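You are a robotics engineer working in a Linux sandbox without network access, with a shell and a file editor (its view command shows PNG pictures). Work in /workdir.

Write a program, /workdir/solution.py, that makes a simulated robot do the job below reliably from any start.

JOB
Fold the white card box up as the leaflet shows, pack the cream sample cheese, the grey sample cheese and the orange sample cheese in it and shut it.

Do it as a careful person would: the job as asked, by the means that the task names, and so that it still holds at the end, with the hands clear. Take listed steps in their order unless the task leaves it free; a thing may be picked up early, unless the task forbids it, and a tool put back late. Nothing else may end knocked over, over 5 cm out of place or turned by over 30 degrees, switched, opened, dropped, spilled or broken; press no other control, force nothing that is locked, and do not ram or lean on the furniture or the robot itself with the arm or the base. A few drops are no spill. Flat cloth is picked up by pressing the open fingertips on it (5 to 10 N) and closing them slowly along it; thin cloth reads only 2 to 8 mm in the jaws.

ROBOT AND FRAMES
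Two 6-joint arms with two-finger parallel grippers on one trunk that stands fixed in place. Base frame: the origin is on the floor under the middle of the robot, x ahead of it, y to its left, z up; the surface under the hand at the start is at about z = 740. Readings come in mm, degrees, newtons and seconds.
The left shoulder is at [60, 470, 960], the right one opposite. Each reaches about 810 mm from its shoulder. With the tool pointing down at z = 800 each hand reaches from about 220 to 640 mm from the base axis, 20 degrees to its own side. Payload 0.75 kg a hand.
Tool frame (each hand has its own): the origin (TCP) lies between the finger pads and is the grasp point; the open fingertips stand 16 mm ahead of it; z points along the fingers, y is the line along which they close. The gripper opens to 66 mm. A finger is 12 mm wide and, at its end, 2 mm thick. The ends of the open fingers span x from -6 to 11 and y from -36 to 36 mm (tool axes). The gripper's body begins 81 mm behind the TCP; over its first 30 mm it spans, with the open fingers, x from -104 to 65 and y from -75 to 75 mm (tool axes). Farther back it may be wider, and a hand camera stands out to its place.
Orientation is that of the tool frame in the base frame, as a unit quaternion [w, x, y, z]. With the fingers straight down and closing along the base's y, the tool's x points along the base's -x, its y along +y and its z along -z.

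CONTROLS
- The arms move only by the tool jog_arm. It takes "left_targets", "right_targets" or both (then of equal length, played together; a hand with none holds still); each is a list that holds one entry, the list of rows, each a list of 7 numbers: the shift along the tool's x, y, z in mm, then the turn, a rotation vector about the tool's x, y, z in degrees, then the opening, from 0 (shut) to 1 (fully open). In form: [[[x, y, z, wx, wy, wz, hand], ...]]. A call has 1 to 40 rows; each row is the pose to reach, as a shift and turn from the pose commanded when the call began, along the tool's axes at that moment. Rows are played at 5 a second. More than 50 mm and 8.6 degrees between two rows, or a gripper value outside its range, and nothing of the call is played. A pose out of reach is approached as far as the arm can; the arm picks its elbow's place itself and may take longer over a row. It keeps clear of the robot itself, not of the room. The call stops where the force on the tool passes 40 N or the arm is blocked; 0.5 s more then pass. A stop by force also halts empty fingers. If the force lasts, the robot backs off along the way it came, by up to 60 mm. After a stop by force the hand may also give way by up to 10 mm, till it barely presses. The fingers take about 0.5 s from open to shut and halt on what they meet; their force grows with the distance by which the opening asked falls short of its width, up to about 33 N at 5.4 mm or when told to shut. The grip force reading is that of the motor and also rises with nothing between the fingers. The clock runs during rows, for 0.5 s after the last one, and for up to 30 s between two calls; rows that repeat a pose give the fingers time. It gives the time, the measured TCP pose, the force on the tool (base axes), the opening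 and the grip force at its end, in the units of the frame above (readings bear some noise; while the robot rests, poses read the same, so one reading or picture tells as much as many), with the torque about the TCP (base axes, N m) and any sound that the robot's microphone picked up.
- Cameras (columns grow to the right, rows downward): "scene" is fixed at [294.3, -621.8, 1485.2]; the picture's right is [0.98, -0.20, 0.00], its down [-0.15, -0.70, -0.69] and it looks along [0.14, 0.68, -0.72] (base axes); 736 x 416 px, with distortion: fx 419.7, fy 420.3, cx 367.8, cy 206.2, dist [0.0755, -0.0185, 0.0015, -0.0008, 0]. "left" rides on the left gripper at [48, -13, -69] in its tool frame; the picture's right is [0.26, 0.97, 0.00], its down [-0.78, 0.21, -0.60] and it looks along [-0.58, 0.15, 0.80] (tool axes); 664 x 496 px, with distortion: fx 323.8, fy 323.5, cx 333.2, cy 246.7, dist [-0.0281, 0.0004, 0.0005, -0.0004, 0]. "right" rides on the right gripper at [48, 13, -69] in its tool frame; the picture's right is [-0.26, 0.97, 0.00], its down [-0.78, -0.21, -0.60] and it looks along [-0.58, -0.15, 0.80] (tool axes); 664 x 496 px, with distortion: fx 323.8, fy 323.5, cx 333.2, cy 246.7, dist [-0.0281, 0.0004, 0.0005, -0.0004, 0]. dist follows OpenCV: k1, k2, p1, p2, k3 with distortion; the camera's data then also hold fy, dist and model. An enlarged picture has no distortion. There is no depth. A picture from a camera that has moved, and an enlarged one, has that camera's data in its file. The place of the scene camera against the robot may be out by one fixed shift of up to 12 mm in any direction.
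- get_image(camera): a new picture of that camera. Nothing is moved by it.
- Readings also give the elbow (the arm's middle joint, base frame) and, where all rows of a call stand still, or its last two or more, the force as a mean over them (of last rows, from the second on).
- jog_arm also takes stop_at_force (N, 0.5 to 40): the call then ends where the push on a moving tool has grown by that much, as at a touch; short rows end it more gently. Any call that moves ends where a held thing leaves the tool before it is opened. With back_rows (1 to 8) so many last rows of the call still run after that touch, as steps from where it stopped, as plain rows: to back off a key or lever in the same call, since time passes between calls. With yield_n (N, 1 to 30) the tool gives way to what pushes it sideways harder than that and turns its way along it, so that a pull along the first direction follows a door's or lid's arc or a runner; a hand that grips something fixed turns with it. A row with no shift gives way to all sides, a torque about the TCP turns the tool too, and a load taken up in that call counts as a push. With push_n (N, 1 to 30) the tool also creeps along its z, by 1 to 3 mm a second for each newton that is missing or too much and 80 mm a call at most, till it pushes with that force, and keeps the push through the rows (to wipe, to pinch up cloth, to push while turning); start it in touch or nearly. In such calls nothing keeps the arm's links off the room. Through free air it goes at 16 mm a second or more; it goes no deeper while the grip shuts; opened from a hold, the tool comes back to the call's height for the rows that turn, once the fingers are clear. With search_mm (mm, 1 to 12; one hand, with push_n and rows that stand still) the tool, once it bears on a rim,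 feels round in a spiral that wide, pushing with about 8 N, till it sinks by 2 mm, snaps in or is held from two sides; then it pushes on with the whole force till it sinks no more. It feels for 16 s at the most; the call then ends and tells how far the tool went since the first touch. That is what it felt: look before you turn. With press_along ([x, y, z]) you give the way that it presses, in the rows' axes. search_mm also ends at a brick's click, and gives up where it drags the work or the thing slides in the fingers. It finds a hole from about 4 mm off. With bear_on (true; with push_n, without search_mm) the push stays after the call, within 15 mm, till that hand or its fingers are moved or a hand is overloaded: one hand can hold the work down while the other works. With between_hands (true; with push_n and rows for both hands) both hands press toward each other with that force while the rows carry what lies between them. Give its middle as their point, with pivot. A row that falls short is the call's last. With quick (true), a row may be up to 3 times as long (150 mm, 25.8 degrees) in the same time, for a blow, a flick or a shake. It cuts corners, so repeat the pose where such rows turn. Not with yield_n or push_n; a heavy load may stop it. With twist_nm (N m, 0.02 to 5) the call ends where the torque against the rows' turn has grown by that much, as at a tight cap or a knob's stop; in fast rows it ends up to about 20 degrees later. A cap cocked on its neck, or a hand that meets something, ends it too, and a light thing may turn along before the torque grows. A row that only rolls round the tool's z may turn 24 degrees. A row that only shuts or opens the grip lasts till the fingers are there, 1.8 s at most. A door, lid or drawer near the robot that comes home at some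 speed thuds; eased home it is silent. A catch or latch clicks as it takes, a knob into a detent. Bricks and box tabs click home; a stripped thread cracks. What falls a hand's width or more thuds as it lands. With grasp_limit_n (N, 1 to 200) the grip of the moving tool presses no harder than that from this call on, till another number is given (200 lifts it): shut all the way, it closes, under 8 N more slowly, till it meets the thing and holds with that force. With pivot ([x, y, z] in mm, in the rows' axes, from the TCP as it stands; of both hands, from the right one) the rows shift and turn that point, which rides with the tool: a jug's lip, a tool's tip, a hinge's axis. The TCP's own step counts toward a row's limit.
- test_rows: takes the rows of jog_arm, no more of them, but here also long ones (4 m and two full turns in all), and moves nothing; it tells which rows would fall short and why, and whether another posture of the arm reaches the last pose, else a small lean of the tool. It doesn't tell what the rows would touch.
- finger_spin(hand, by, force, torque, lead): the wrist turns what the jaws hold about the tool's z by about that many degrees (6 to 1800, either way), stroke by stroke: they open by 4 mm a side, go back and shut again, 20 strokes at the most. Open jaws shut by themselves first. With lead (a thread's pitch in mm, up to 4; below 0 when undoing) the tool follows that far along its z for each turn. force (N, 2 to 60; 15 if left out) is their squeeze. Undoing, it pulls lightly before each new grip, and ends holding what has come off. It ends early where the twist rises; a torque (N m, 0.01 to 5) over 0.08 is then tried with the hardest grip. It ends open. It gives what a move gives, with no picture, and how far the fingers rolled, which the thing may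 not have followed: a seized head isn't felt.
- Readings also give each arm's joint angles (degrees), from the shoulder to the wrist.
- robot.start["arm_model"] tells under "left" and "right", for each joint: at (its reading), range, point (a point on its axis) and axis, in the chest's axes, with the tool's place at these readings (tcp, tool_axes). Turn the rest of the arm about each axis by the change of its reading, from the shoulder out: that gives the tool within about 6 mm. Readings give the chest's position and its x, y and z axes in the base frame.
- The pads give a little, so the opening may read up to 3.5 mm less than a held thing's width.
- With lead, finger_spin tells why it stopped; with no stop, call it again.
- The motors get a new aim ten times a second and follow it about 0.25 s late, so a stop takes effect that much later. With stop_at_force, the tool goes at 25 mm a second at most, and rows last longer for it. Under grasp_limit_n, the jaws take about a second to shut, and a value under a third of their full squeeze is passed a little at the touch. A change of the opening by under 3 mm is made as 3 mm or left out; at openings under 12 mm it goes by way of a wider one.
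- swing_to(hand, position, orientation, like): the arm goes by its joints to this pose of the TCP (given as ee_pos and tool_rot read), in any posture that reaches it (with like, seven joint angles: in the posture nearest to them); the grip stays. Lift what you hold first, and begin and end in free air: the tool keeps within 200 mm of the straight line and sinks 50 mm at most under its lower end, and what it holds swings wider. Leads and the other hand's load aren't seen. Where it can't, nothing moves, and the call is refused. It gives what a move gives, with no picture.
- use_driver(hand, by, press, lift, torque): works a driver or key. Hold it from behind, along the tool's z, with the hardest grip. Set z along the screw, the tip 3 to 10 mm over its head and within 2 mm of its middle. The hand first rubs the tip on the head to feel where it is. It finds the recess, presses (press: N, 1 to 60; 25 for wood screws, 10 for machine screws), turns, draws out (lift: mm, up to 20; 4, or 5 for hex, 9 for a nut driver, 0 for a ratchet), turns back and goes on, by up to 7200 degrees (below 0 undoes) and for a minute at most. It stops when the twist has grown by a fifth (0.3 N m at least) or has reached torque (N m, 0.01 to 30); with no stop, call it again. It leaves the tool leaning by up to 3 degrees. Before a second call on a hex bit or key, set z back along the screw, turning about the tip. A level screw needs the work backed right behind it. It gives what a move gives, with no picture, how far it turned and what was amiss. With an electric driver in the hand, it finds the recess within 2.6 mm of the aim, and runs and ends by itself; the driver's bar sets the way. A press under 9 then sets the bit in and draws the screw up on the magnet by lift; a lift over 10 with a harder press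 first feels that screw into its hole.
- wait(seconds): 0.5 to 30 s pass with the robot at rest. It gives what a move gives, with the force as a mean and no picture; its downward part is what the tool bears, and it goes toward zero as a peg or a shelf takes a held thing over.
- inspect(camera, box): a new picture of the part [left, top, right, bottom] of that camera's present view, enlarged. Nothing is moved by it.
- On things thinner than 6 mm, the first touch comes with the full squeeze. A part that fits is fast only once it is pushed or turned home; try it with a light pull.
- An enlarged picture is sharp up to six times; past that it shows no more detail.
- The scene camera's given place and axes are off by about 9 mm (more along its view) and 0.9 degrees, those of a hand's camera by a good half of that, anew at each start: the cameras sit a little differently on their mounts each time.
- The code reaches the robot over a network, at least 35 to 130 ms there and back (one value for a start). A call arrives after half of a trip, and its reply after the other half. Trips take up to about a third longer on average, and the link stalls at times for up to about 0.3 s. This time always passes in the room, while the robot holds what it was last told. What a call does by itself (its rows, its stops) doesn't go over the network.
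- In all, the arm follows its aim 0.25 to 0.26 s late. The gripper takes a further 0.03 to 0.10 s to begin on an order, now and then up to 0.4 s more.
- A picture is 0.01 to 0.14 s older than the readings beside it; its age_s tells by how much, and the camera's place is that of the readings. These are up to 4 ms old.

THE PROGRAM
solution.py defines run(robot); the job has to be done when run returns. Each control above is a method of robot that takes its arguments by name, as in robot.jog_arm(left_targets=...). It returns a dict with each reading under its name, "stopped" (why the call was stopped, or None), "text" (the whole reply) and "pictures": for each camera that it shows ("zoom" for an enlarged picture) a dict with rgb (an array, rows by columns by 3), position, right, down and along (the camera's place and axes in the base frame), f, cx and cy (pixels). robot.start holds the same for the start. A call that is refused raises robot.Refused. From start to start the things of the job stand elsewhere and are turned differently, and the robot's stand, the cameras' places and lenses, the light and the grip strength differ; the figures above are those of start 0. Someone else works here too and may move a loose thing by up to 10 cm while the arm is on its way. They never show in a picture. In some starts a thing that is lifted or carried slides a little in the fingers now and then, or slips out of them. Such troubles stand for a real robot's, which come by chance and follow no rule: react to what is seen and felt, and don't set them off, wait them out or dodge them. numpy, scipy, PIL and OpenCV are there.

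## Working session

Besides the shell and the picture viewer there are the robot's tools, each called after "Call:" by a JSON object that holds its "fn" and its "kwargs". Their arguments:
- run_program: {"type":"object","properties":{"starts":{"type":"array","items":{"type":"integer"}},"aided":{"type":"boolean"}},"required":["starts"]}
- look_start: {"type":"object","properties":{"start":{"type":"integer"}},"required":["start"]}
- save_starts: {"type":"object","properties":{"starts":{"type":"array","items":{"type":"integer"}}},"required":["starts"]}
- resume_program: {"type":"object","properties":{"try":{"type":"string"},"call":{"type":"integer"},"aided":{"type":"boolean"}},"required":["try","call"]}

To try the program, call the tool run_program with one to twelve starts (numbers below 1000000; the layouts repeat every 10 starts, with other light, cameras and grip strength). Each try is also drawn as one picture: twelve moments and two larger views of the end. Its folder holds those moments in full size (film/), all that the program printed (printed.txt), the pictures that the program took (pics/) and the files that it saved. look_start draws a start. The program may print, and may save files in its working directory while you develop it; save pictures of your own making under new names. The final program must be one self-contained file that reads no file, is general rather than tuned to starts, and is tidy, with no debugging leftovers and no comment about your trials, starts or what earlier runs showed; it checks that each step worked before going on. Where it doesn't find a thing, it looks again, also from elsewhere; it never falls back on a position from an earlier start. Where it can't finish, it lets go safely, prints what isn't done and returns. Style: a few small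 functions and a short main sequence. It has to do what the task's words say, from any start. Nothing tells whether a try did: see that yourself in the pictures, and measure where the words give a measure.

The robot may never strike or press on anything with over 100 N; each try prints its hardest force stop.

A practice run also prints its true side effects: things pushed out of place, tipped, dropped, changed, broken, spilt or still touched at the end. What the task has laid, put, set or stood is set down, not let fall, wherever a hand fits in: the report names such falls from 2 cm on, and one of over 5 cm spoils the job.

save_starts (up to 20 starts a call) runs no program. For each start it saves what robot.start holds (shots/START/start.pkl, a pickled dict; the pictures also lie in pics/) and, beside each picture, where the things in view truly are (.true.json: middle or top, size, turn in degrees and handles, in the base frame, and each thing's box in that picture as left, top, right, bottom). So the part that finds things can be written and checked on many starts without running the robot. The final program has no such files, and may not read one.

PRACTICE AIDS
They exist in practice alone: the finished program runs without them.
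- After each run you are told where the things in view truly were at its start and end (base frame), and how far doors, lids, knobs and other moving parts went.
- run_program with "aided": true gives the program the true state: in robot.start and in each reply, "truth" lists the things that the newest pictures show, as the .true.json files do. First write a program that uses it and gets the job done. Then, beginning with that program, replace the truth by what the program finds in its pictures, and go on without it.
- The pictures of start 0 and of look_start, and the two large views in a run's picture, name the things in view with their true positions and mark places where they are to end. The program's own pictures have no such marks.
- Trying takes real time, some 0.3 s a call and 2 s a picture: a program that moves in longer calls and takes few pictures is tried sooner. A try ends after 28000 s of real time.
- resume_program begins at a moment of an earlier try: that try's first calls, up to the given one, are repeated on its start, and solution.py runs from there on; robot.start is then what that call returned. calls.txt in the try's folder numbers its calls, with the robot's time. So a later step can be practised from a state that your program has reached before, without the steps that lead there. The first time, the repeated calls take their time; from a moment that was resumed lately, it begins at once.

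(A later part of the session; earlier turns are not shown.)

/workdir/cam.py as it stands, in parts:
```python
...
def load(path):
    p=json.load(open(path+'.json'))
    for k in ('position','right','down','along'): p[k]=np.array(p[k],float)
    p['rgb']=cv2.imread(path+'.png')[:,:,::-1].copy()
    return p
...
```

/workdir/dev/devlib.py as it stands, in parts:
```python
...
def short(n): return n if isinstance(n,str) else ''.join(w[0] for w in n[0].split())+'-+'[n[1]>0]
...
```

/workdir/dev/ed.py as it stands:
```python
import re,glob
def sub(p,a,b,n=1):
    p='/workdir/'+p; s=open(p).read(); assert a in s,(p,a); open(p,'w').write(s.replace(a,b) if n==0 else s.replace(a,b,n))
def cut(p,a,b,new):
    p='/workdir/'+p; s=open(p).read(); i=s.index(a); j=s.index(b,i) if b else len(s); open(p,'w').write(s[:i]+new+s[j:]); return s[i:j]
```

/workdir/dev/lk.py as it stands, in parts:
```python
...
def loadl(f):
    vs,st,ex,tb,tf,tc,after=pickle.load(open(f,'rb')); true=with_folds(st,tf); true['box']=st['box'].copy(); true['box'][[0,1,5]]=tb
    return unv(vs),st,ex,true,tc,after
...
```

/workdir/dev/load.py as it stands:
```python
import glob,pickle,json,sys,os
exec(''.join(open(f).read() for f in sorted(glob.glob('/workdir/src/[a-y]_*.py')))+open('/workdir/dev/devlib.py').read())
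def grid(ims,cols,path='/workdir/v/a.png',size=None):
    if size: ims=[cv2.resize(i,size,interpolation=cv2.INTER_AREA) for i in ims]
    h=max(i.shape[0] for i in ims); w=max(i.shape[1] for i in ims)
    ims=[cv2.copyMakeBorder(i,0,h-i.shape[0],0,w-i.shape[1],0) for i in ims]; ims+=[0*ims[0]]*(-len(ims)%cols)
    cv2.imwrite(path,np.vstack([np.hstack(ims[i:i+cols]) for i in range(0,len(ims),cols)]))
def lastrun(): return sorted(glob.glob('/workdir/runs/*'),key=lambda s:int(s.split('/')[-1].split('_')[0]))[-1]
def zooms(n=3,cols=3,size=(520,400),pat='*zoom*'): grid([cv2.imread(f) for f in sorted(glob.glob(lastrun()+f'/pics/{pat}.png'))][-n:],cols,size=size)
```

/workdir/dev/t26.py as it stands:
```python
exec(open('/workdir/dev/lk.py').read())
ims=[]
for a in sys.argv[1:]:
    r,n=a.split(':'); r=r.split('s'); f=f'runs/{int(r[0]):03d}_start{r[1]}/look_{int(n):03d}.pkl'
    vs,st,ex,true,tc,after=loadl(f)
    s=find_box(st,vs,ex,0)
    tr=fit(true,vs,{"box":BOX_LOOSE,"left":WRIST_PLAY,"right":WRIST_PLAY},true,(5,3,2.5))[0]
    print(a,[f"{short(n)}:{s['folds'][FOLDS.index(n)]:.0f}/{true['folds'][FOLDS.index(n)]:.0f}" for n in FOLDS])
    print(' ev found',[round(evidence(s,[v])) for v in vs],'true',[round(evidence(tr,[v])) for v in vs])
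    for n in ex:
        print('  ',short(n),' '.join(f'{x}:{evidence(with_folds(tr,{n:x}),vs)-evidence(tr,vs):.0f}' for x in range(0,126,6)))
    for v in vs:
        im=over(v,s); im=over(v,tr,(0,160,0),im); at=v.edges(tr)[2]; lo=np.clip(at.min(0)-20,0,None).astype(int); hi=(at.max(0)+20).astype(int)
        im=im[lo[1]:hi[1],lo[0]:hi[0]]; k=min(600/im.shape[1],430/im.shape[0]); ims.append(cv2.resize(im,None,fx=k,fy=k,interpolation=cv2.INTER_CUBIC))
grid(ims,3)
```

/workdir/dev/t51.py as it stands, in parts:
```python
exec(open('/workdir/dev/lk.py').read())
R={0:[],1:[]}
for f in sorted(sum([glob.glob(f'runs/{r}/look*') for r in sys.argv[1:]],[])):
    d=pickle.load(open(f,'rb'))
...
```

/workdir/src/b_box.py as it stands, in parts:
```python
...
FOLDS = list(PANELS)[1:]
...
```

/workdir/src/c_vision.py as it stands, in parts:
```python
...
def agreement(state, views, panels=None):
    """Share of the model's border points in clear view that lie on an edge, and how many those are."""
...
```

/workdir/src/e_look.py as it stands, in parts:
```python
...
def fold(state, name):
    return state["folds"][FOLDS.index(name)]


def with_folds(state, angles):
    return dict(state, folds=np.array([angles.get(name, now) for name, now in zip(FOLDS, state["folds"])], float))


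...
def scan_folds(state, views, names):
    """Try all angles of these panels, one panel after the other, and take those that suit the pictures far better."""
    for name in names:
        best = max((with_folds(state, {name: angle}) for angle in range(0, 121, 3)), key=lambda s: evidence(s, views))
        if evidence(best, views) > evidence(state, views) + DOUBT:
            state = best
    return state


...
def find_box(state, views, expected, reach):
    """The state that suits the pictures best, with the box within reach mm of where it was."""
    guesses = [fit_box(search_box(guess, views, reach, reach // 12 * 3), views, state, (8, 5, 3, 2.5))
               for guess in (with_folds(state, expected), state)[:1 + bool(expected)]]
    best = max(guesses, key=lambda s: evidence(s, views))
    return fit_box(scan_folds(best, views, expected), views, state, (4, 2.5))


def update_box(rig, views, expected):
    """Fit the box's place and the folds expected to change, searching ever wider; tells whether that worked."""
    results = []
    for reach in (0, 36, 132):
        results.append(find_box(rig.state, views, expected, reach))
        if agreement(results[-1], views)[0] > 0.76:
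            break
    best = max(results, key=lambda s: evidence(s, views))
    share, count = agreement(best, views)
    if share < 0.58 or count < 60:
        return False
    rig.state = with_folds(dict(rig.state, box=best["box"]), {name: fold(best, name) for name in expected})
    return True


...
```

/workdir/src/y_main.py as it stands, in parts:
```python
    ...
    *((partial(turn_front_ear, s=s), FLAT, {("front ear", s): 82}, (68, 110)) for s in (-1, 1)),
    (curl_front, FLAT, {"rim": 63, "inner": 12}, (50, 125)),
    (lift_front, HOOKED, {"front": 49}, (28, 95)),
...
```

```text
start 35: the program ran to its end; ended at 1367 s after 626 calls; force stops 0; side effects: none; picture: runs/069_start35/film.png
truly, at the start (base frame, mm): white card box middle [462.0, -30.0, 741.0], turned -177.0 degrees; cream sample cheese middle [390.0, 253.0, 759.0], turned 162.0 degrees; white card box inside top [463.0, -31.0, 743.0], turned -177.0 degrees; grey sample cheese middle [682.0, 186.0, 758.0], turned -177.0 degrees; orange sample cheese middle [561.0, 280.0, 757.0], turned -148.0 degrees; white card box right side middle [361.0, -34.0, 741.0], turned to -0.0 degrees (shut 90.0, open 0.0); white card box right front ear middle [356.0, 73.0, 741.0], turned to -0.0 degrees (shut 90.0, open 0.0); white card box right back ear middle [367.0, -140.0, 741.0], turned to 0.0 degrees (shut 90.0, open 0.0); white card box inner wall middle [455.0, 132.0, 741.0], turned to 0.0 degrees (shut 90.0, open 0.0); white card box wall top middle [456.0, 104.0, 741.0], turned to -0.0 degrees (shut 90.0, open 0.0); white card box front wall middle [457.0, 77.0, 741.0], turned to -0.0 degrees (shut 90.0, open 0.0); white card box back wall middle [468.0, -136.0,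 741.0], turned to -0.0 degrees (shut 90.0, open 0.0); white card box right lid wing middle [382.0, -244.0, 741.0], turned to 0.0 degrees (shut 90.0, open 0.0); white card box left front ear middle [558.0, 83.0, 741.0], turned to -0.0 degrees (shut 90.0, open 0.0); white card box left side middle [564.0, -25.0, 741.0], turned to -0.0 degrees (shut 90.0, open 0.0); white card box lid middle [472.0, -237.0, 741.0], turned to 0.0 degrees (shut 90.0, open 0.0)
truly, at the end (base frame, mm): white card box wall top middle [393.0, 111.0, 791.0], turned to 83.9 degrees (shut 90.0, open 0.0); white card box front wall middle [393.0, 114.0, 766.0], turned to 89.4 degrees (shut 90.0, open 0.0); white card box inner wall middle [394.0, 107.0, 767.0], turned to 95.3 degrees (shut 90.0, open 0.0); white card box lid flap middle [394.0, 102.0, 764.0], turned to 84.9 degrees (shut 90.0, open 0.0); white card box right side middle [325.0, 25.0, 766.0], turned to 89.7 degrees (shut 90.0, open 0.0); white card box right lid wing middle [331.0, 21.0, 768.0], turned to 91.9 degrees (shut 90.0, open 0.0); white card box lid middle [402.0, 26.0, 787.0], turned to 94.8 degrees (shut 90.0, open 0.0); white card box left lid wing middle [472.0, 35.0, 768.0], turned to 94.3 degrees (shut 90.0, open 0.0); white card box left side middle [478.0, 41.0, 766.0], turned to 89.6 degrees (shut 90.0, open 0.0); white card box back wall middle [410.0, -49.0, 766.0], turned to 87.6 degrees (shut 90.0, open 0.0)
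truly, parts that move: white card box right side turns from 90 (shut) to 0 (open) degrees: -0 at the start, -0 to 144.3 on the way, 89.7 at the end; white card box right front ear turns from 90 (shut) to 0 (open) degrees: -0 at the start, -22.9 to 154.6 on the way, 89.6 at the end; white card box right back ear turns from 90 (shut) to 0 (open) degrees: 0 at the start, -22.9 to 172 on the way, 89.7 at the end; white card box inner wall turns from 90 (shut) to 0 (open) degrees: 0 at the start, -0.4 to 108.7 on the way, 95.3 at the end; white card box wall top turns from 90 (shut) to 0 (open) degrees: -0 at the start, -0 to 111.1 on the way, 83.9 at the end; white card box front wall turns from 90 (shut) to 0 (open) degrees: -0 at the start, -0.2 to 92.2 on the way, 89.4 at the end; white card box back wall turns from 90 (shut) to 0 (open) degrees: -0 at the start, -1.3 to 90.5 on the way, 87.6 at the end; white card box right lid wing turns from 90 (shut) to 0 (open) degrees: 0 at the start, 0 to 159.1 on the way, 91.9 at the end
cal off [ 1.2 -0.4 -0.2]
[138] 397,-75,-4 s+=86/85; [170] 403,-75,-2 s-=86/86; [193] 404,-76,-2 be-=90/90; [216] 403,-78,-3 be+=90/90; [239] 403,-77,-3 fe-=81/82; [262] 401,-75,-1 fe+=85/84; [301] 403,-74,-2 rim=64/65 inner=13/11; [332] 404,-74,-2 front=48/49; [365] 406,-74,-3 front=88/90 rim=89/81 inner=93/98; [420] 415,29,-3 w+=95/94; [480] 401,36,6 w-=90/92; [512] 402,34,6 flap=56/55; [536] 402,34,6 back=33/36; [560] cream [-31. -26.  20.]; [582] grey [ 31. -24.  20.]; [602] orange [-5. 25. 18.]; [626] 402,34,6 back=85/88 lid=98/95; The box is folded, packed and shut.

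start 36: the program ran to its end; ended at 1466 s after 648 calls; force stops 0; side effects: none; picture: runs/069_start36/film.png
truly, at the start (base frame, mm): white card box middle [419.0, -2.0, 741.0], turned 167.0 degrees; cream sample cheese middle [378.0, 280.0, 759.0], turned 163.0 degrees; white card box inside top [419.0, -4.0, 743.0], turned 167.0 degrees; grey sample cheese middle [663.0, 274.0, 758.0], turned -3.0 degrees; orange sample cheese middle [462.0, 252.0, 757.0], turned -78.0 degrees; white card box right back ear middle [298.0, -84.0, 741.0], turned to 0.0 degrees (shut 90.0, open 0.0); white card box right side middle [320.0, 19.0, 741.0], turned to -0.0 degrees (shut 90.0, open 0.0); white card box back wall middle [396.0, -106.0, 741.0], turned to -0.0 degrees (shut 90.0, open 0.0); white card box right lid wing middle [285.0, -188.0, 741.0], turned to 0.0 degrees (shut 90.0, open 0.0); white card box inner wall middle [454.0, 155.0, 741.0], turned to 0.0 degrees (shut 90.0, open 0.0); white card box right front ear middle [344.0, 124.0, 741.0], turned to -0.0 degrees (shut 90.0, open 0.0); white card box lid middle [374.0, -205.0, 741.0], turned to -0.0 degrees (shut 90.0, open 0.0); white card box wall top middle [448.0, 128.0, 741.0], turned to -0.0 degrees (shut 90.0, open 0.0); white card box front wall middle [442.0, 101.0, 741.0], turned to -0.0 degrees (shut 90.0, open 0.0); white card box left back ear middle [495.0, -128.0, 741.0], turned to 0.0 degrees (shut 90.0, open 0.0); white card box left side middle [518.0, -24.0, 741.0], turned to -0.0 degrees (shut 90.0, open 0.0)
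truly, at the end (base frame, mm): white card box middle [398.0, 28.0, 741.0], turned -174.0 degrees; white card box wall top middle [390.0, 106.0, 791.0], turned to 88.1 degrees (shut 90.0, open 0.0); white card box front wall middle [390.0, 110.0, 766.0], turned to 89.4 degrees (shut 90.0, open 0.0); white card box inner wall middle [391.0, 102.0, 767.0], turned to 91.1 degrees (shut 90.0, open 0.0); white card box lid flap middle [391.0, 98.0, 764.0], turned to 85.1 degrees (shut 90.0, open 0.0); white card box right side middle [322.0, 21.0, 766.0], turned to 89.7 degrees (shut 90.0, open 0.0); white card box right lid wing middle [328.0, 17.0, 768.0], turned to 93.2 degrees (shut 90.0, open 0.0); white card box lid middle [399.0, 21.0, 787.0], turned to 94.7 degrees (shut 90.0, open 0.0); white card box left lid wing middle [469.0, 31.0, 768.0], turned to 95.5 degrees (shut 90.0, open 0.0); white card box left side middle [475.0, 36.0, 766.0], turned to 89.7 degrees (shut 90.0, open 0.0); white card box right back ear middle [357.0, -54.0, 766.0], turned to 90.8 degrees (shut 90.0, open 0.0); white card box back wall middle [406.0, -54.0, 766.0], turned to 87.7 degrees (shut 90.0, open 0.0)
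truly, parts that move: white card box right back ear turns from 90 (shut) to 0 (open) degrees: 0 at the start, -29.4 to 172 on the way, 90.8 at the end; white card box right side turns from 90 (shut) to 0 (open) degrees: -0 at the start, -0 to 147.1 on the way, 89.7 at the end; white card box back wall turns from 90 (shut) to 0 (open) degrees: -0 at the start, -1.3 to 90.6 on the way, 87.7 at the end; white card box right lid wing turns from 90 (shut) to 0 (open) degrees: 0 at the start, 0 to 161.5 on the way, 93.2 at the end; white card box inner wall turns from 90 (shut) to 0 (open) degrees: 0 at the start, -0.3 to 109.8 on the way, 91.1 at the end; white card box right front ear turns from 90 (shut) to 0 (open) degrees: -0 at the start, -29.4 to 154.8 on the way, 89.6 at the end; white card box lid turns from 90 (shut) to 0 (open) degrees: -0 at the start, -0.3 to 94.7 on the way, 94.7 at the end; white card box wall top turns from 90 (shut) to 0 (open) degrees: -0 at the start, -0 to 112.5 on the way, 88.1 at the end
cal off [ 4.3 -1.1  0.3]
[129] 405,-74,-6 s+=83/84; [179] 413,-73,1 s-=87/88; [202] 413,-74,1 be-=88/91; [243] 404,-77,0 be+=89/90; [266] 405,-76,0 fe-=80/83; [289] 405,-75,1 fe+=80/81; [328] 407,-72,0 rim=63/66 inner=12/10; [359] 407,-72,0 front=49/50; [394] 409,-72,-0 front=87/89 rim=92/87 inner=93/92;   [449] LOOK True [ 0. -1. -0.] 0.60 1302 w+:116/96
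[449] 416,29,-2 w+=116/96; [499] 401,32,5 w-=91/93; [531] 401,29,5 flap=58/57; [555] 402,28,5 back=41/41; [582] cream [-39. -26.  20.]; [604] grey [ 24. -28.  20.]; [624] orange [-6. 28. 18.];   [648] LOOK True [ 1.  5. -1.] 0.66 1191 
[648] 403,32,6 back=83/88 lid=100/95; The box is folded, packed and shut.

start 37: the program ran to its end; ended at 1369 s after 604 calls; force stops 0; side effects: none; picture: runs/069_start37/film.png
truly, at the start (base frame, mm): white card box middle [481.0, -2.0, 741.0], turned -180.0 degrees; cream sample cheese middle [505.0, 284.0, 759.0], turned 179.0 degrees; white card box inside top [481.0, -4.0, 743.0], turned -180.0 degrees; grey sample cheese middle [418.0, 259.0, 758.0], turned -172.0 degrees; orange sample cheese middle [584.0, 308.0, 757.0], turned 104.0 degrees; white card box right side middle [380.0, -3.0, 741.0], turned to -0.0 degrees (shut 90.0, open 0.0); white card box right back ear middle [380.0, -108.0, 741.0], turned to 0.0 degrees (shut 90.0, open 0.0); white card box right front ear middle [379.0, 105.0, 741.0], turned to -0.0 degrees (shut 90.0, open 0.0); white card box back wall middle [481.0, -109.0, 741.0], turned to -0.0 degrees (shut 90.0, open 0.0); white card box right lid wing middle [391.0, -213.0, 741.0], turned to 0.0 degrees (shut 90.0, open 0.0); white card box front wall middle [481.0, 104.0, 741.0], turned to -0.0 degrees (shut 90.0, open 0.0); white card box lid middle [481.0, -210.0, 741.0], turned to 0.0 degrees (shut 90.0, open 0.0); white card box wall top middle [480.0, 132.0, 741.0], turned to -0.0 degrees (shut 90.0, open 0.0); white card box left side middle [582.0, -2.0, 741.0], turned to -0.0 degrees (shut 90.0, open 0.0); white card box inner wall middle [480.0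, 159.0, 741.0], turned to 0.0 degrees (shut 90.0, open 0.0); white card box left back ear middle [582.0, -108.0, 741.0], turned to 0.0 degrees (shut 90.0, open 0.0)
truly, at the end (base frame, mm): white card box wall top middle [391.0, 112.0, 791.0], turned to 86.1 degrees (shut 90.0, open 0.0); white card box front wall middle [391.0, 115.0, 766.0], turned to 89.4 degrees (shut 90.0, open 0.0); white card box inner wall middle [392.0, 108.0, 767.0], turned to 93.4 degrees (shut 90.0, open 0.0); white card box lid flap middle [392.0, 104.0, 764.0], turned to 84.6 degrees (shut 90.0, open 0.0); white card box right side middle [322.0, 27.0, 766.0], turned to 89.7 degrees (shut 90.0, open 0.0); white card box right lid wing middle [328.0, 23.0, 768.0], turned to 93.1 degrees (shut 90.0, open 0.0); white card box lid middle [399.0, 27.0, 787.0], turned to 94.7 degrees (shut 90.0, open 0.0); white card box left lid wing middle [469.0, 35.0, 768.0], turned to 94.1 degrees (shut 90.0, open 0.0); white card box left side middle [474.0, 40.0, 766.0], turned to 89.7 degrees (shut 90.0, open 0.0); white card box back wall middle [405.0, -49.0, 766.0], turned to 87.7 degrees (shut 90.0, open 0.0)
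truly, parts that move: white card box right side turns from 90 (shut) to 0 (open) degrees: -0 at the start, -0 to 146.4 on the way, 89.7 at the end; white card box right back ear turns from 90 (shut) to 0 (open) degrees: 0 at the start, -27.9 to 172 on the way, 90.6 at the end; white card box right front ear turns from 90 (shut) to 0 (open) degrees: -0 at the start, -27.9 to 155 on the way, 89.6 at the end; white card box back wall turns from 90 (shut) to 0 (open) degrees: -0 at the start, -0.9 to 90.6 on the way, 87.7 at the end; white card box right lid wing turns from 90 (shut) to 0 (open) degrees: 0 at the start, 0 to 160.9 on the way, 93.1 at the end; white card box front wall turns from 90 (shut) to 0 (open) degrees: -0 at the start, -0.1 to 92.8 on the way, 89.4 at the end; white card box lid turns from 90 (shut) to 0 (open) degrees: 0 at the start, -0.3 to 94.7 on the way, 94.7 at the end; white card box wall top turns from 90 (shut) to 0 (open) degrees: -0 at the start, -0 to 110.4 on the way, 86.1 at the end
cal off [ 4.8 -4.3  0. ]
[127] 400,-76,-4 s+=85/84; [159] 405,-77,-2 s-=87/87; [182] 406,-79,-2 be-=91/91; [205] 406,-81,-3 be+=91/91; [228] 406,-81,-3 fe-=82/83; [251] 405,-78,-1 fe+=82/82; [290] 406,-76,-2 rim=63/64 inner=12/11; [321] 407,-76,-2 front=50/50; [354] 408,-76,-3 front=89/90 rim=93/83 inner=91/96; [409] 414,31,-3 w+=94/94; [464] 400,35,5 w-=91/93; [496] 401,33,5 flap=59/57; [520] 402,32,5 back=38/40; [540] cream [-40. -23.  20.]; [560] grey [ 23. -24.  20.]; [580] orange [-7. 32. 18.]; [604] 402,31,5 back=85/88 lid=97/95; The box is folded, packed and shut.

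start 38: the program ran to its end; ended at 1319 s after 585 calls; force stops 0; side effects: none; picture: runs/069_start38/film.png
truly, at the start (base frame, mm): white card box middle [337.0, -13.0, 741.0], turned -179.0 degrees; cream sample cheese middle [378.0, 218.0, 759.0], turned 98.0 degrees; white card box inside top [337.0, -14.0, 743.0], turned -179.0 degrees; grey sample cheese middle [610.0, 309.0, 758.0], turned -74.0 degrees; orange sample cheese middle [464.0, 221.0, 757.0], turned 34.0 degrees; white card box back wall middle [338.0, -119.0, 741.0], turned to -0.0 degrees (shut 90.0, open 0.0); white card box left side middle [438.0, -11.0, 741.0], turned to -0.0 degrees (shut 90.0, open 0.0); white card box right side middle [235.0, -14.0, 741.0], turned to -0.0 degrees (shut 90.0, open 0.0); white card box left back ear middle [439.0, -117.0, 741.0], turned to 0.0 degrees (shut 90.0, open 0.0); white card box right back ear middle [237.0, -120.0, 741.0], turned to 0.0 degrees (shut 90.0, open 0.0); white card box front wall middle [335.0, 94.0, 741.0], turned to -0.0 degrees (shut 90.0, open 0.0); white card box wall top middle [334.0, 122.0, 741.0], turned to -0.0 degrees (shut 90.0, open 0.0); white card box left front ear middle [436.0, 97.0, 741.0], turned to -0.0 degrees (shut 90.0, open 0.0); white card box lid middle [340.0, -220.0, 741.0], turned to 0.0 degrees (shut 90.0, open 0.0); white card box right front ear middle [234.0, 93.0, 741.0], turned to -0.0 degrees (shut 90.0, open 0.0); white card box left lid wing middle [431.0, -221.0, 741.0], turned to 0.0 degrees (shut 90.0, open 0.0)
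truly, at the end (base frame, mm): white card box middle [405.0, 20.0, 741.0], turned -180.0 degrees; white card box wall top middle [404.0, 99.0, 791.0], turned to 89.8 degrees (shut 90.0, open 0.0); white card box front wall middle [404.0, 102.0, 766.0], turned to 89.4 degrees (shut 90.0, open 0.0); white card box inner wall middle [404.0, 95.0, 766.0], turned to 89.4 degrees (shut 90.0, open 0.0); white card box lid flap middle [404.0, 91.0, 764.0], turned to 85.0 degrees (shut 90.0, open 0.0); white card box right side middle [328.0, 20.0, 766.0], turned to 89.7 degrees (shut 90.0, open 0.0); white card box right lid wing middle [334.0, 15.0, 768.0], turned to 93.9 degrees (shut 90.0, open 0.0); white card box lid middle [405.0, 13.0, 787.0], turned to 94.7 degrees (shut 90.0, open 0.0); white card box left lid wing middle [475.0, 16.0, 768.0], turned to 94.5 degrees (shut 90.0, open 0.0); white card box left side middle [481.0, 21.0, 766.0], turned to 89.7 degrees (shut 90.0, open 0.0); white card box right back ear middle [356.0, -58.0, 766.0], turned to 90.8 degrees (shut 90.0, open 0.0); white card box back wall middle [405.0, -62.0, 766.0], turned to 87.7 degrees (shut 90.0, open 0.0)
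truly, parts that move: white card box back wall turns from 90 (shut) to 0 (open) degrees: -0 at the start, -1.2 to 90.5 on the way, 87.7 at the end; white card box left side turns from 90 (shut) to 0 (open) degrees: -0 at the start, -0 to 139.1 on the way, 89.7 at the end; white card box right side turns from 90 (shut) to 0 (open) degrees: -0 at the start, -0 to 146.6 on the way, 89.7 at the end; white card box left back ear turns from 90 (shut) to 0 (open) degrees: 0 at the start, -9.5 to 172 on the way, 89.8 at the end; white card box right back ear turns from 90 (shut) to 0 (open) degrees: 0 at the start, -27.9 to 172 on the way, 90.8 at the end; white card box front wall turns from 90 (shut) to 0 (open) degrees: -0 at the start, -0.2 to 91.7 on the way, 89.4 at the end; white card box wall top turns from 90 (shut) to 0 (open) degrees: -0 at the start, -0 to 109.7 on the way, 89.8 at the end; white card box left front ear turns from 90 (shut) to 0 (open) degrees: -0 at the start, -9.5 to 156.2 on the way, 89.6 at the end
cal off [5.4 2.6 0.3]
[111] 396,-76,-5 s+=83/83; [161] 406,-74,2 s-=86/88; [184] 408,-74,3 be-=90/91; [207] 407,-75,2 be+=90/90; [230] 407,-76,2 fe-=82/83; [253] 406,-74,3 fe+=83/84; [292] 407,-72,2 rim=67/64 inner=10/12; [323] 408,-72,2 front=47/48; [356] 411,-73,1 front=88/89 rim=93/89 inner=95/90; [411] 413,29,-2 w+=95/95; [443] 411,27,0 w-=91/94; [475] 411,25,1 flap=57/56; [499] 412,24,0 back=38/40; [519] cream [-39. -31.  20.]; [541] grey [ 22. -31.  20.]; [561] orange [-6. 23. 18.]; [585] 411,25,1 back=85/88 lid=97/95; The box is folded, packed and shut.

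start 39: the program ran to its end; ended at 1520 s after 670 calls; force stops 0; side effects: none; picture: runs/069_start39/film.png
truly, at the start (base frame, mm): white card box middle [486.0, 1.0, 741.0], turned 165.0 degrees; cream sample cheese middle [492.0, 331.0, 759.0], turned -89.0 degrees; white card box inside top [485.0, -1.0, 743.0], turned 165.0 degrees; grey sample cheese middle [405.0, 250.0, 758.0], turned 52.0 degrees; orange sample cheese middle [536.0, 220.0, 757.0], turned 2.0 degrees; white card box right back ear middle [361.0, -75.0, 741.0], turned to 0.0 degrees (shut 90.0, open 0.0); white card box right side middle [388.0, 27.0, 741.0], turned to -0.0 degrees (shut 90.0, open 0.0); white card box back wall middle [458.0, -102.0, 741.0], turned to -0.0 degrees (shut 90.0, open 0.0); white card box right lid wing middle [343.0, -179.0, 741.0], turned to 0.0 degrees (shut 90.0, open 0.0); white card box lid middle [432.0, -199.0, 741.0], turned to 0.0 degrees (shut 90.0, open 0.0); white card box right front ear middle [416.0, 131.0, 741.0], turned to -0.0 degrees (shut 90.0, open 0.0); white card box front wall middle [514.0, 103.0, 741.0], turned to -0.0 degrees (shut 90.0, open 0.0); white card box left back ear middle [556.0, -128.0, 741.0], turned to 0.0 degrees (shut 90.0, open 0.0); white card box left side middle [583.0, -26.0, 741.0], turned to -0.0 degrees (shut 90.0, open 0.0); white card box wall top middle [521.0, 130.0, 741.0], turned to -0.0 degrees (shut 90.0, open 0.0); white card box left lid wing middle [518.0, -226.0, 741.0], turned to 0.0 degrees (shut 90.0, open 0.0)
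truly, at the end (base frame, mm): white card box middle [403.0, 29.0, 741.0], turned -176.0 degrees; white card box right back ear middle [360.0, -53.0, 766.0], turned to 90.0 degrees (shut 90.0, open 0.0); white card box back wall middle [409.0, -53.0, 766.0], turned to 87.6 degrees (shut 90.0, open 0.0); white card box right lid wing middle [333.0, 19.0, 768.0], turned to 93.9 degrees (shut 90.0, open 0.0); white card box right side middle [326.0, 23.0, 766.0], turned to 89.7 degrees (shut 90.0, open 0.0); white card box lid middle [403.0, 22.0, 787.0], turned to 94.8 degrees (shut 90.0, open 0.0); white card box left lid wing middle [474.0, 30.0, 768.0], turned to 93.4 degrees (shut 90.0, open 0.0); white card box left side middle [479.0, 35.0, 766.0], turned to 89.7 degrees (shut 90.0, open 0.0); white card box wall top middle [397.0, 107.0, 791.0], turned to 89.1 degrees (shut 90.0, open 0.0); white card box lid flap middle [398.0, 99.0, 764.0], turned to 84.9 degrees (shut 90.0, open 0.0); white card box inner wall middle [397.0, 103.0, 766.0], turned to 90.1 degrees (shut 90.0, open 0.0); white card box front wall middle [397.0, 111.0, 766.0], turned to 89.4 degrees (shut 90.0, open 0.0)
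truly, parts that move: white card box right back ear turns from 90 (shut) to 0 (open) degrees: 0 at the start, -28.2 to 172 on the way, 90 at the end; white card box right side turns from 90 (shut) to 0 (open) degrees: -0 at the start, -0 to 146.8 on the way, 89.7 at the end; white card box back wall turns from 90 (shut) to 0 (open) degrees: -0 at the start, -0.4 to 90.5 on the way, 87.6 at the end; white card box right lid wing turns from 90 (shut) to 0 (open) degrees: 0 at the start, 0 to 162.4 on the way, 93.9 at the end; white card box lid turns from 90 (shut) to 0 (open) degrees: 0 at the start, -0.2 to 94.8 on the way, 94.8 at the end; white card box right front ear turns from 90 (shut) to 0 (open) degrees: -0 at the start, -28.2 to 154.5 on the way, 89.6 at the end; white card box front wall turns from 90 (shut) to 0 (open) degrees: -0 at the start, -0.2 to 91.9 on the way, 89.4 at the end; white card box left back ear turns from 90 (shut) to 0 (open) degrees: 0 at the start, -13.8 to 172 on the way, 89.9 at the end
cal off [ 0.  -1.4 -0.1]
[150] 395,-78,-10 s+=84/84; [218] 403,-75,-1 s-=86/88; [241] 403,-77,-1 be-=93/91; [264] 404,-78,-1 be+=92/91; [287] 403,-78,-1 fe-=81/82; [310] 403,-76,-0 fe+=82/82; [354] 404,-75,-2 rim=63/60 inner=12/17; [385] 404,-74,-2 front=49/50; [420] 407,-74,-3 front=87/89 rim=94/89 inner=93/90; [475] 414,28,-3 w+=94/94; [530] 401,31,4 w-=91/94; [562] 402,29,4 flap=57/55; [586] 403,28,4 back=38/39; [606] cream [-31. -26.  20.]; [626] grey [ 35. -26.  20.]; [646] orange [-1. 27. 18.]; [670] 404,25,4 back=91/88 lid=92/95; The box is folded, packed and shut.
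```

```bash
cd /workdir; cat dev/logs.py; python3 dev/logs.py 69s31 lr 274 300 | cut -c1-210; python3 dev/curl.py '069*' | cut -c1-220
```

```text
#!/usr/bin/env python3
"""logs.py RUNsSTART side n0 n1: tip places in the box frame (actual, goal), forces"""
exec(open('/workdir/dev/load.py').read())
r=sys.argv[1].split('s'); f=open(glob.glob(f'/workdir/runs/{int(r[0]):03d}_start{r[1] if len(r)>1 else "*"}')[0]+'/log.pkl','rb')
while 1:
    try: n,v=pickle.load(f)
    except EOFError: break
    if not int(sys.argv[3])<=n<=int(sys.argv[4]): continue
    d=pickle.loads(v); R=Rig.__new__(Rig); R.state=d['state']; R.reading=d['reading']; R.hands={h:type('H',(),d['hands'][h]) for h in SIDES}
    s=f'{n} '
    for h in SIDES:
        if h[0] not in sys.argv[2]: continue
        M=np.linalg.inv(box_pose(R.state)); w=R.reading[h+'_gripper_width']; J=lambda p: ','.join(f'{v:.0f}' for v in p)
        s+=f"|{h[0]} w{w:.0f} tips {J(apply(M@R.pose(h),(2.5,-w/2-1,16)))} {J(apply(M@R.pose(h),(2.5,w/2+1,16)))} e {J(apply(M@R.pose(h),(2.5,0,16))-apply(M@R.goal(h),(2.5,0,16)))} F {J(R.reading[h+'_ft_force'])} "
    T=R.reading.get('truth') or []; b=[t for t in T if t['name']=='white card box']
    ang={short(TN[t['name'][15:]]):t['now'] for t in T if 'now' in t}
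    print(s,J([*b[0]['centre'][:2],b[0]['yaw']%360-180]) if b else '',' '.join(f'{k}={v:.0f}' for k,v in ang.items() if abs(v-LAST.get(k,0))>2),'STOP' if R.reading['stopped'] else ''); LAST.update(ang)
274 |l w64 tips -130,161,262 -77,200,261 e -3,0,3 F -5,4,-3 |r w66 tips -168,-575,250 -126,-522,250 e -0,-1,1 F 4,-3,-0  402,-77,-2 fe-=85 fe+=84 s-=87 s+=86 be-=90 be+=90 
275 |l w64 tips -130,161,262 -76,200,262 e -2,0,3 F -3,4,-2 |r w8 tips -3,-18,14 7,-18,14 e 2,-1,-0 F -7,-6,2  402,-77,-2  
278 |l w64 tips -130,160,262 -77,200,262 e -2,0,3 F -3,4,-2 |r w8 tips -4,-18,14 6,-18,14 e 2,-1,-0 F -7,-6,2  402,-77,-2  
279 |l w64 tips -130,161,262 -77,200,262 e -2,1,3 F -2,4,-2 |r w8 tips -3,-17,3 7,-17,3 e 2,0,-1 F -3,-4,16  402,-77,-2  
280 |l w64 tips 19,123,71 19,189,71 e 0,-1,-2 F -6,9,2 |r w8 tips -3,-17,3 7,-17,3 e 2,0,-1 F -2,-2,16  402,-77,-2  
281 |l w64 tips 19,124,15 18,190,13 e -1,1,-2 F 1,-2,4 |r w8 tips -3,-17,3 7,-17,3 e 2,0,-1 F -2,-3,15  402,-77,-2  
282 |l w64 tips 19,125,4 19,190,2 e -1,1,-0 F 1,-3,15 |r w8 tips -3,-17,3 7,-17,3 e 2,1,-1 F -1,-2,15  402,-77,-2  
283 |l w56 tips 19,127,4 18,185,2 e -1,1,-0 F -3,11,19 |r w8 tips -3,-17,3 7,-17,3 e 2,0,-2 F 2,-4,17  402,-77,-2  
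284 |l w44 tips 20,136,6 19,174,31 e 0,8,-5 F -8,21,14 |r w8 tips -3,-17,3 7,-17,3 e 2,0,-2 F 1,-2,18  402,-77,-2 inner=26 rim=11 fe-=90 
285 |l w64 tips 19,122,48 18,186,67 e -1,-0,-2 F 8,-13,-3 |r w8 tips -3,-18,3 7,-18,3 e 3,-0,-1 F 2,0,16  402,-78,-3 inner=7 rim=1 fe-=85 
286 |l w64 tips 18,122,47 18,186,66 e -2,-0,-2 F 7,-12,-4 |r w8 tips -5,-68,107 5,-68,107 e 0,0,2 F 7,7,-3  402,-77,-3  
289 |l w64 tips 17,123,47 16,186,66 e -2,-0,-2 F 7,-12,-4 |r w8 tips -5,-67,107 5,-67,107 e 0,0,2 F 7,7,-3  402,-77,-3  
290 |l w64 tips 57,144,89 57,201,55 e -1,5,-5 F -9,7,3 |r w8 tips -6,-68,107 4,-68,107 e -1,-1,2 F 6,6,-4  402,-77,-3  
291 |l w64 tips 57,143,89 56,201,55 e -1,4,-4 F -9,6,2 |r w8 tips -5,65,15 5,65,15 e -0,-0,-1 F -6,-7,4  402,-77,-3  
294 |l w64 tips 57,144,89 56,201,55 e -1,4,-4 F -9,6,2 |r w8 tips -5,65,15 5,66,15 e -0,-0,-1 F -6,-7,4  402,-77,-3  
295 |l w64 tips 57,143,89 57,200,56 e -1,4,-4 F -8,5,2 |r w5 tips -2,97,7 5,97,7 e 1,2,1 F -0,1,14  403,-78,-3 fe+=81 s+=88 s-=90 
296 |l w64 tips 58,143,51 58,200,17 e 0,4,-3 F 2,-0,3 |r w5 tips -2,97,7 5,97,7 e 1,2,1 F -3,-3,15  403,-78,-3  
297 |l w64 tips 62,137,33 61,194,-0 e 4,9,-1 F -10,12,10 |r w5 tips -2,97,7 5,97,7 e 1,2,1 F -2,-2,15  403,-78,-3  
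298 |l w15 tips 61,101,48 61,114,36 e 3,2,5 F -13,16,14 |r w7 tips -3,96,4 6,96,4 e 1,1,-2 F 2,0,13  395,-90,-6 inner=22 rim=75 fe+=68 fe-=72 s+=91 
300 |l w26 tips 58,171,103 58,193,84 e -0,2,-1 F 10,-6,-6 |r w7 tips -3,96,4 6,96,4 e 1,0,-2 F 1,-1,13  395,-90,-6 rim=45 inner=11 
069_start30 [281] 13/26 v131 w48 F33 x408 [282] 1/7 [295] 105/26 [297] 64/12 END 64/12
069_start31 [284] 11/26 v136 w44 F26 x403 [285] 1/7 [298] 75/22 [300] 45/11 END 45/11
069_start32 [266] 13/25 v133 w47 F37 x406 [267] 1/7 [280] 107/24 [282] 65/11 END 65/11
069_start33 [266] 11/26 v137 w43 F29 x404 [267] -1/8 [280] 106/27 [282] 64/12 END 64/12
069_start34 [286] 10/27 v136 w43 F30 x403 [287] 1/8 [300] 112/23 [302] 68/12 END 68/12
069_start35 [272] 12/26 v137 w44 F22 x401 [273] 0/7 [286] 107/26 [288] 65/11 END 65/11
069_start36 [299] 14/26 v133 w48 F35 x405 [300] 0/6 [313] 109/23 [315] 66/10 END 66/10
069_start37 [261] 14/26 v129 w51 F30 x405 [262] 0/7 [275] 106/25 [277] 64/11 END 64/11
069_start38 [263] 11/26 v136 w42 F35 x406 [264] 1/7 [277] 104/26 [279] 64/12 END 64/12
069_start39 [320] 0/4 [325] 8/34 v137 w43 F19 x403 [326] 1/12 [339] 100/35 [341] 60/17 END 60/17
```

```bash
cd /workdir && python3 dev/logs.py 69s31 l 313 420 | grep -E "rim|inner|front" | cut -c1-170; python3 dev/curl.py '06[14]*' | awk '{print $1,$NF}' | tr '\n' ';'; python3 dev/t26.py 69s36:449
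```

```text
313 |l w65 tips -138,166,261 -86,210,262 e -2,2,3 F -5,8,-3  395,-90,-6 fe-=72 inner=11 rim=45 fe+=67 s-=88 s+=86 be-=90 be+=90 
357 |l w2 tips 7,125,59 7,129,59 e -0,-0,-1 F -7,10,0  410,-73,0 inner=4 rim=32 front=40 fe+=73 s+=79 s-=81 fe-=75 
359 |l w50 tips 7,146,99 7,192,75 e -1,0,2 F 6,-8,-5  410,-73,0 inner=7 rim=37 front=19 
363 |l w66 tips 1,100,66 1,139,11 e 1,0,-2 F -8,5,4  410,-73,0 inner=10 rim=45 front=9 
365 |l w66 tips -1,37,94 -2,82,43 e -2,-0,-2 F -8,11,5  410,-73,0 rim=41 front=92 fe+=101 
367 |l w66 tips 0,122,137 0,165,86 e 0,1,0 F 7,-6,-7  410,-73,0 fe+=84 front=52 
388 |l w66 tips -4,40,92 -4,84,41 e -4,-1,-4 F -8,12,4  411,-72,0 back=2 front=87 fe-=91 fe+=92 
389 |l w60 tips -3,42,85 -4,84,40 e -4,-7,8 F -4,11,12  411,-72,0 inner=12 back=0 rim=37 front=90 fe-=94 fe+=94 
391 |l w66 tips -16,58,212 -16,104,163 e -1,1,0 F 8,-8,-3  411,-71,0 rim=41 fe-=85 
394 |l w66 tips -16,58,212 -16,104,163 e -1,1,-0 F -1,0,-0  411,-71,0 front=53 fe+=84 
061_start1 64/13;061_start10 63/14;061_start14 65/12;061_start16 63/12;061_start18 64/13;061_start19 66/12;061_start2 65/12;061_start3 64/12;061_start5 65/12;061_start7 8/70;064_start20 064_start20;064_start21 55/10;064_start22 63/13;064_start23 65/12;064_start24 64/12;064_start25 65/12;064_start26 65/12;064_start27 64/12;064_start28 61/16;064_start29 66/10;69s36:449 ['front:87/89', 'rim:92/88', 'inner:95/92', 'back:-1/-0', 'lid:1/0', 'flap:2/1', 's+:91/89', 'fe+:86/90', 'be+:90/90', 'w+:116/96', 's-:88/90', 'fe-:85/90', 'be-:88/90', 'w-:2/0']
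 ev found [213, 199, 200, 181, 177] true [190, 158, 177, 178, 173]
   w+ 0:-117 6:-115 12:-114 18:-113 24:-114 30:-113 36:-111 42:-69 48:-73 54:-67 60:-55 66:-47 72:-43 78:-30 84:-31 90:4 96:-0 102:-16 108:9 114:53 120:12
```

View /workdir/v/a.png

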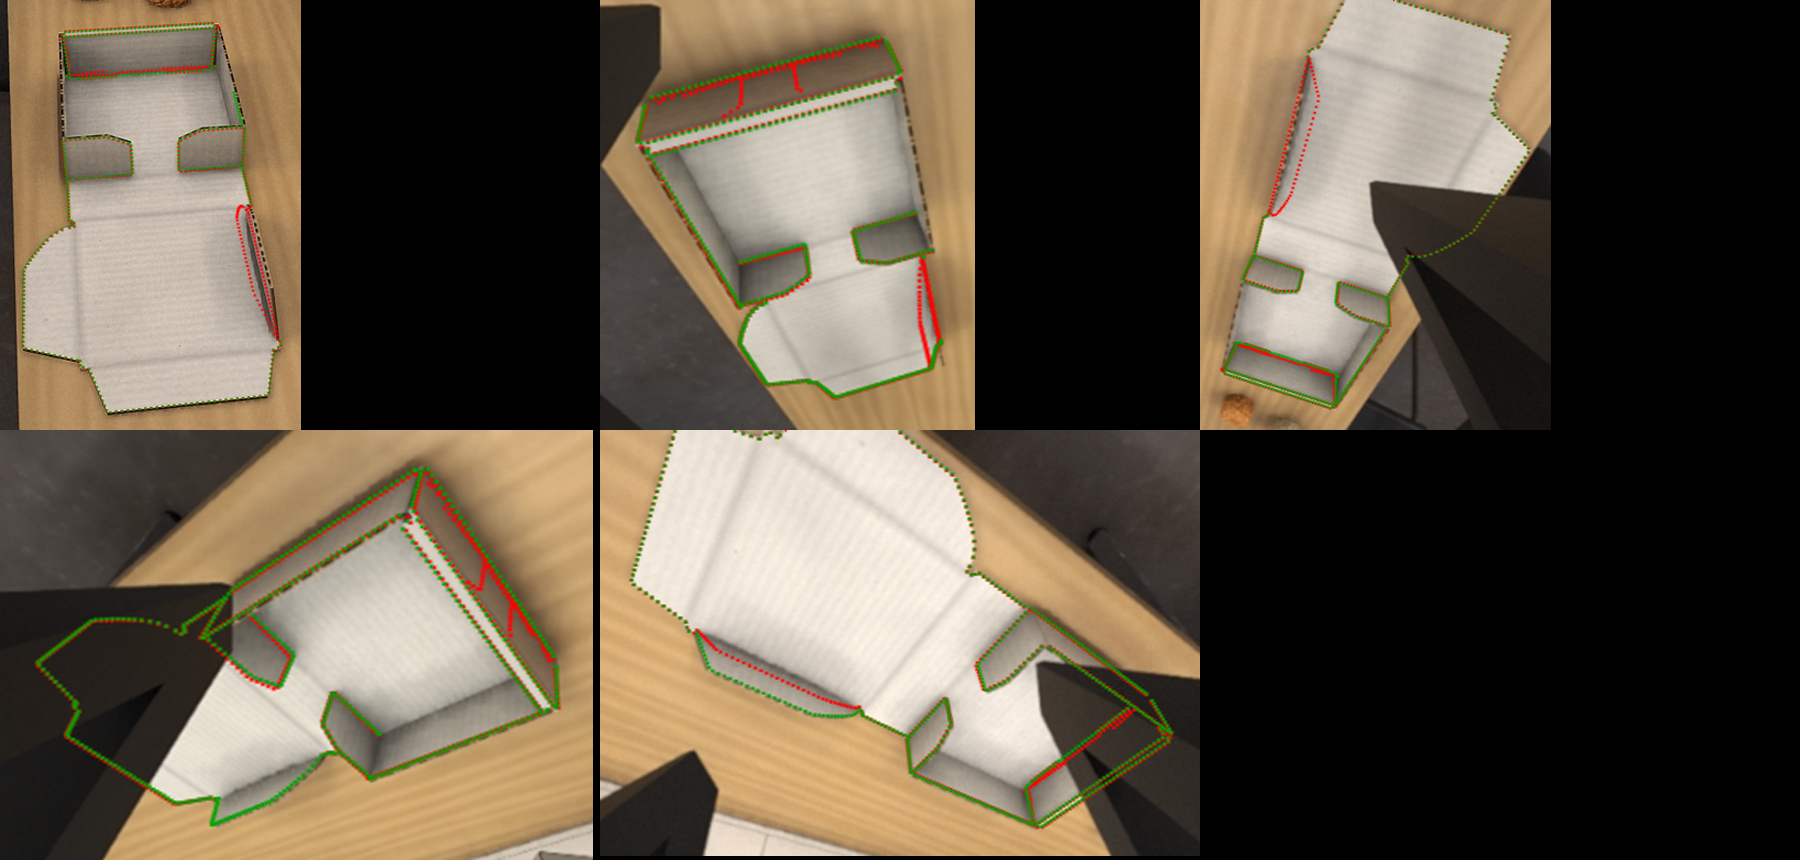

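```bash
cd /workdir && python3 - <<'EOF'
exec(open('dev/ed.py').read())
sub('src/e_look.py','range(0, 121, 3)','range(0, 103, 3)')
sub('src/y_main.py','{"rim": 63, "inner": 12}, (50, 125)','{"rim": 63, "inner": 12}, (69, 125)')
EOF
cat > dev/t52.py <<'EOF'
exec(open('/workdir/dev/lk.py').read())
rows=[]
for f in sorted(sum([glob.glob(f'runs/{r}/look*') for r in sys.argv[1:]],[])):
    vs,st,ex,true,tc,after=loadl(f); a,n=agreement(after,vs)
    wrong=dict(after,box=after['box']+[9,-7,0,0,0,3]); 
    rows.append((round(float(a),2),n,len(vs),round(float(agreement(wrong,vs)[0]),2),f[6:].replace('_start','s').replace('/look_',':')[:-4],[short(k) for k in ex]))
rows.sort(key=lambda r:r[0])
for r in rows[:14]: print(*r)
print(len(rows),np.percentile([r[0] for r in rows],[5,25,50]),'wrong',np.percentile([r[3] for r in rows],[50,95,100]))
EOF
time python3 dev/t52.py '069*'
```

```text
0.51 292 3 0.24 69s30:583 []
0.51 947 5 0.16 69s36:555 ['back']
0.51 951 5 0.15 69s36:582 []
0.51 944 5 0.15 69s36:604 []
0.53 188 3 0.26 69s32:578 []
0.53 990 5 0.18 69s36:624 []
0.53 192 3 0.19 69s36:628 []
0.55 1171 5 0.17 69s30:517 ['back']
0.55 1150 5 0.17 69s30:537 []
0.55 1141 5 0.18 69s30:559 []
0.55 1026 5 0.19 69s35:560 []
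0.55 1017 5 0.2 69s35:582 []
0.56 1162 5 0.19 69s30:579 []
0.56 96 3 0.08 69s36:513 []
490 [0.59 0.74 0.82] wrong [0.19 0.28 0.4 ]
real	1m42.266s
user	1m38.882s
sys	0m2.444s
```

```bash
cd /workdir && cat > dev/t53.py <<'EOF'
exec(open('/workdir/dev/lk.py').read())
import random; random.seed(0)
for r in sys.argv[1:]:
  out=[]
  for f in sorted(glob.glob(f'runs/{r}/look*')):
    d=pickle.load(open(f,'rb'))
    if len(d[0])<5 or d[6]['folds'][FOLDS.index('front')]<80: continue
    vs,st,ex,true,tc,after=loadl(f)
    if fold(st,('wing',1))>105: st=with_folds(st,{('wing',1):95})
    b=find_box(st,vs,ex,0); s=f"{f[-7:-4]} {agreement(b,vs)[0]:.2f}"
    if ('wing',1) in ex: s+=f" w{fold(b,('wing',1)):.0f}"
    if random.random()<.4:
        a=random.random()*6.3; w=find_box(dict(st,box=st['box']+[40*np.cos(a),40*np.sin(a),0,0,0,random.choice((0,45))]),vs,ex,0)
        if abs(w['box']-b['box']).max()>8: s+=f" (wrong {agreement(w,vs)[0]:.2f})"
    out.append(s)
  print(r,' | '.join(out))
EOF
(python3 dev/t53.py 069_start30 069_start32 069_start33 > /tmp/a1 & python3 dev/t53.py 069_start35 069_start36 > /tmp/a2; wait; cat /tmp/a1 /tmp/a2)
```

```text
069_start30 374 0.81 | 392 0.81 | 429 0.79 w96 | 461 0.77 (wrong 0.12) | 493 0.77 | 517 0.74 | 537 0.74 | 559 0.74 (wrong 0.15) | 579 0.75 | 603 0.86 (wrong 0.14)
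069_start32 359 0.82 | 377 0.83 | 414 0.79 w96 | 451 0.79 | 488 0.79 (wrong 0.16) | 512 0.74 | 532 0.73 | 552 0.74 | 574 0.75 (wrong 0.30) | 598 0.83
069_start33 359 0.82 | 377 0.84 | 419 0.80 w95 (wrong 0.32) | 437 0.82 (wrong 0.22) | 469 0.82 | 501 0.80 | 525 0.76 (wrong 0.37) | 545 0.79 (wrong 0.32) | 565 0.79 | 585 0.79 (wrong 0.35) | 609 0.85 (wrong 0.24)
069_start35 365 0.82 | 383 0.81 | 420 0.77 w95 | 438 0.78 (wrong 0.13) | 480 0.77 | 512 0.77 | 536 0.72 | 560 0.72 (wrong 0.20) | 582 0.71 | 602 0.74 (wrong 0.18) | 626 0.83
069_start36 394 0.78 | 412 0.79 | 449 0.74 w96 | 467 0.76 (wrong 0.17) | 499 0.75 | 531 0.74 | 555 0.68 | 582 0.69 (wrong 0.20) | 604 0.68 | 624 0.70 | 648 0.82
```

```bash
cd /workdir && sed -i 's/share < 0.58 or/share < 0.54 or/' src/e_look.py; for a in 69s30:295 69s31:298 69s32:280 69s33:280 69s34:300 69s35:286 69s36:313 69s37:275 69s38:277 69s39:339; do r=${a%:*}; n=${a#*:}; python3 dev/logs.py $r lr $((n-1)) $n | sed "s/^/$r /" | sed 's/ [fbs]e\?[-+]=[-0-9]*//g; s/ \(back\|lid\|flap\|w.\|front\)=[-0-9]*//g' | cut -c1-170; done; python3 dev/curl.py '064_start21'
```

```text
69s30 294 |l w65 tips 61,137,34 60,195,0 e 3,10,-1 F -16,15,13 |r w8 tips -6,94,4 4,94,4 e -0,-2,-2 F -6,-8,19  406,-75,1 inner=7 
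69s30 295 |l w15 tips 60,96,46 60,109,34 e 2,-2,3 F -7,8,7 |r w8 tips -5,94,4 4,94,4 e -0,-1,-2 F -2,-6,16  406,-74,1 inner=26 rim=105 
69s31 297 |l w64 tips 62,137,33 61,194,-0 e 4,9,-1 F -10,12,10 |r w5 tips -2,97,7 5,97,7 e 1,2,1 F -2,-2,15  403,-78,-3 inner=7 
69s31 298 |l w15 tips 61,101,48 61,114,36 e 3,2,5 F -13,16,14 |r w7 tips -3,96,4 6,96,4 e 1,1,-2 F 2,0,13  395,-90,-6 inner=22 rim=75 
69s32 279 |l w64 tips 62,136,33 61,194,-0 e 4,9,-1 F -12,11,7 |r w8 tips -6,95,6 4,95,6 e -1,-0,-0 F -1,-2,16  400,-72,1 inner=7 
69s32 280 |l w13 tips 60,97,45 60,108,34 e 2,-2,3 F -5,6,7 |r w8 tips -6,95,6 4,95,6 e -1,-0,0 F -3,-6,18  400,-72,1 inner=24 rim=107 
69s33 279 |l w62 tips 62,138,32 61,193,-0 e 4,9,-1 F -11,11,8 |r w9 tips -5,96,6 6,96,6 e 1,0,0 F -3,-4,16  403,-74,-3 inner=8 
69s33 280 |l w14 tips 59,97,44 59,108,34 e 1,-3,2 F -8,7,7 |r w9 tips -5,96,6 6,96,6 e 1,0,0 F -6,-9,17  402,-74,-3 inner=27 rim=106 
69s34 299 |l w64 tips 60,138,33 59,195,-0 e 2,10,-1 F -14,11,7 |r w8 tips -6,95,4 4,95,4 e -1,-1,-2 F -4,-4,15  407,-71,-3 inner=8 
69s34 300 |l w18 tips 56,94,43 56,108,30 e -2,-4,-0 F -10,6,10 |r w8 tips -6,95,4 4,95,4 e -1,-1,-2 F -5,-8,17  407,-71,-3 inner=23 rim=112 
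69s35 285 |l w64 tips 62,137,32 62,194,-1 e 4,9,-2 F -10,11,9 |r w7 tips -5,95,3 4,95,3 e -1,-0,-3 F -4,-5,14  403,-75,-2 inner=7 
69s35 286 |l w14 tips 60,95,44 60,106,33 e 1,-5,2 F -8,7,6 |r w7 tips -5,95,3 4,96,3 e -1,0,-3 F 0,-4,14  403,-75,-2 inner=26 rim=107 
69s36 312 |l w64 tips 62,138,33 60,196,-1 e 4,11,-2 F -11,11,10 |r w8 tips -6,94,5 4,95,5 e -1,-1,-1 F -2,-2,17  402,-73,1 inner=6 
69s36 313 |l w13 tips 57,96,44 57,107,34 e -0,-4,2 F -7,7,7 |r w8 tips -6,95,5 4,95,5 e -1,-1,-1 F -1,-6,17  402,-73,1 inner=23 rim=109 
69s37 274 |l w62 tips 63,139,32 62,194,-0 e 4,10,-2 F -12,12,10 |r w7 tips -4,95,4 6,95,4 e 1,-0,-2 F -6,-7,16  402,-75,-2 inner=7 
69s37 275 |l w14 tips 61,97,45 61,109,34 e 2,-2,3 F -6,7,7 |r w7 tips -3,96,4 6,96,4 e 1,0,-2 F -1,-6,16  402,-74,-2 inner=25 rim=106 
69s38 276 |l w62 tips 62,137,31 61,192,-1 e 4,9,-2 F -11,10,9 |r w7 tips -3,95,4 6,95,4 e 1,-1,-2 F -3,-5,16  401,-76,2 inner=7 
69s38 277 |l w14 tips 60,96,45 60,108,34 e 1,-3,3 F -6,8,6 |r w7 tips -3,95,4 6,95,4 e 1,-0,-2 F -1,-4,17  401,-76,2 inner=26 rim=104 
69s39 338 |l w62 tips 62,137,32 61,192,-0 e 4,9,-2 F -11,12,10 |r w8 tips -5,95,5 5,95,5 e 0,-1,-1 F -6,-7,18  405,-75,-1 inner=12 
69s39 339 |l w14 tips 59,95,43 59,107,33 e 1,-4,1 F -8,7,7 |r w8 tips -5,96,5 5,96,5 e 0,0,-1 F 0,-4,16  404,-74,-2 inner=35 rim=100 
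064_start21 [253] 14/25 v133 w47 F33 x407 [254] 0/6 [267] 92/22 [269] 55/10 END 55/10
```

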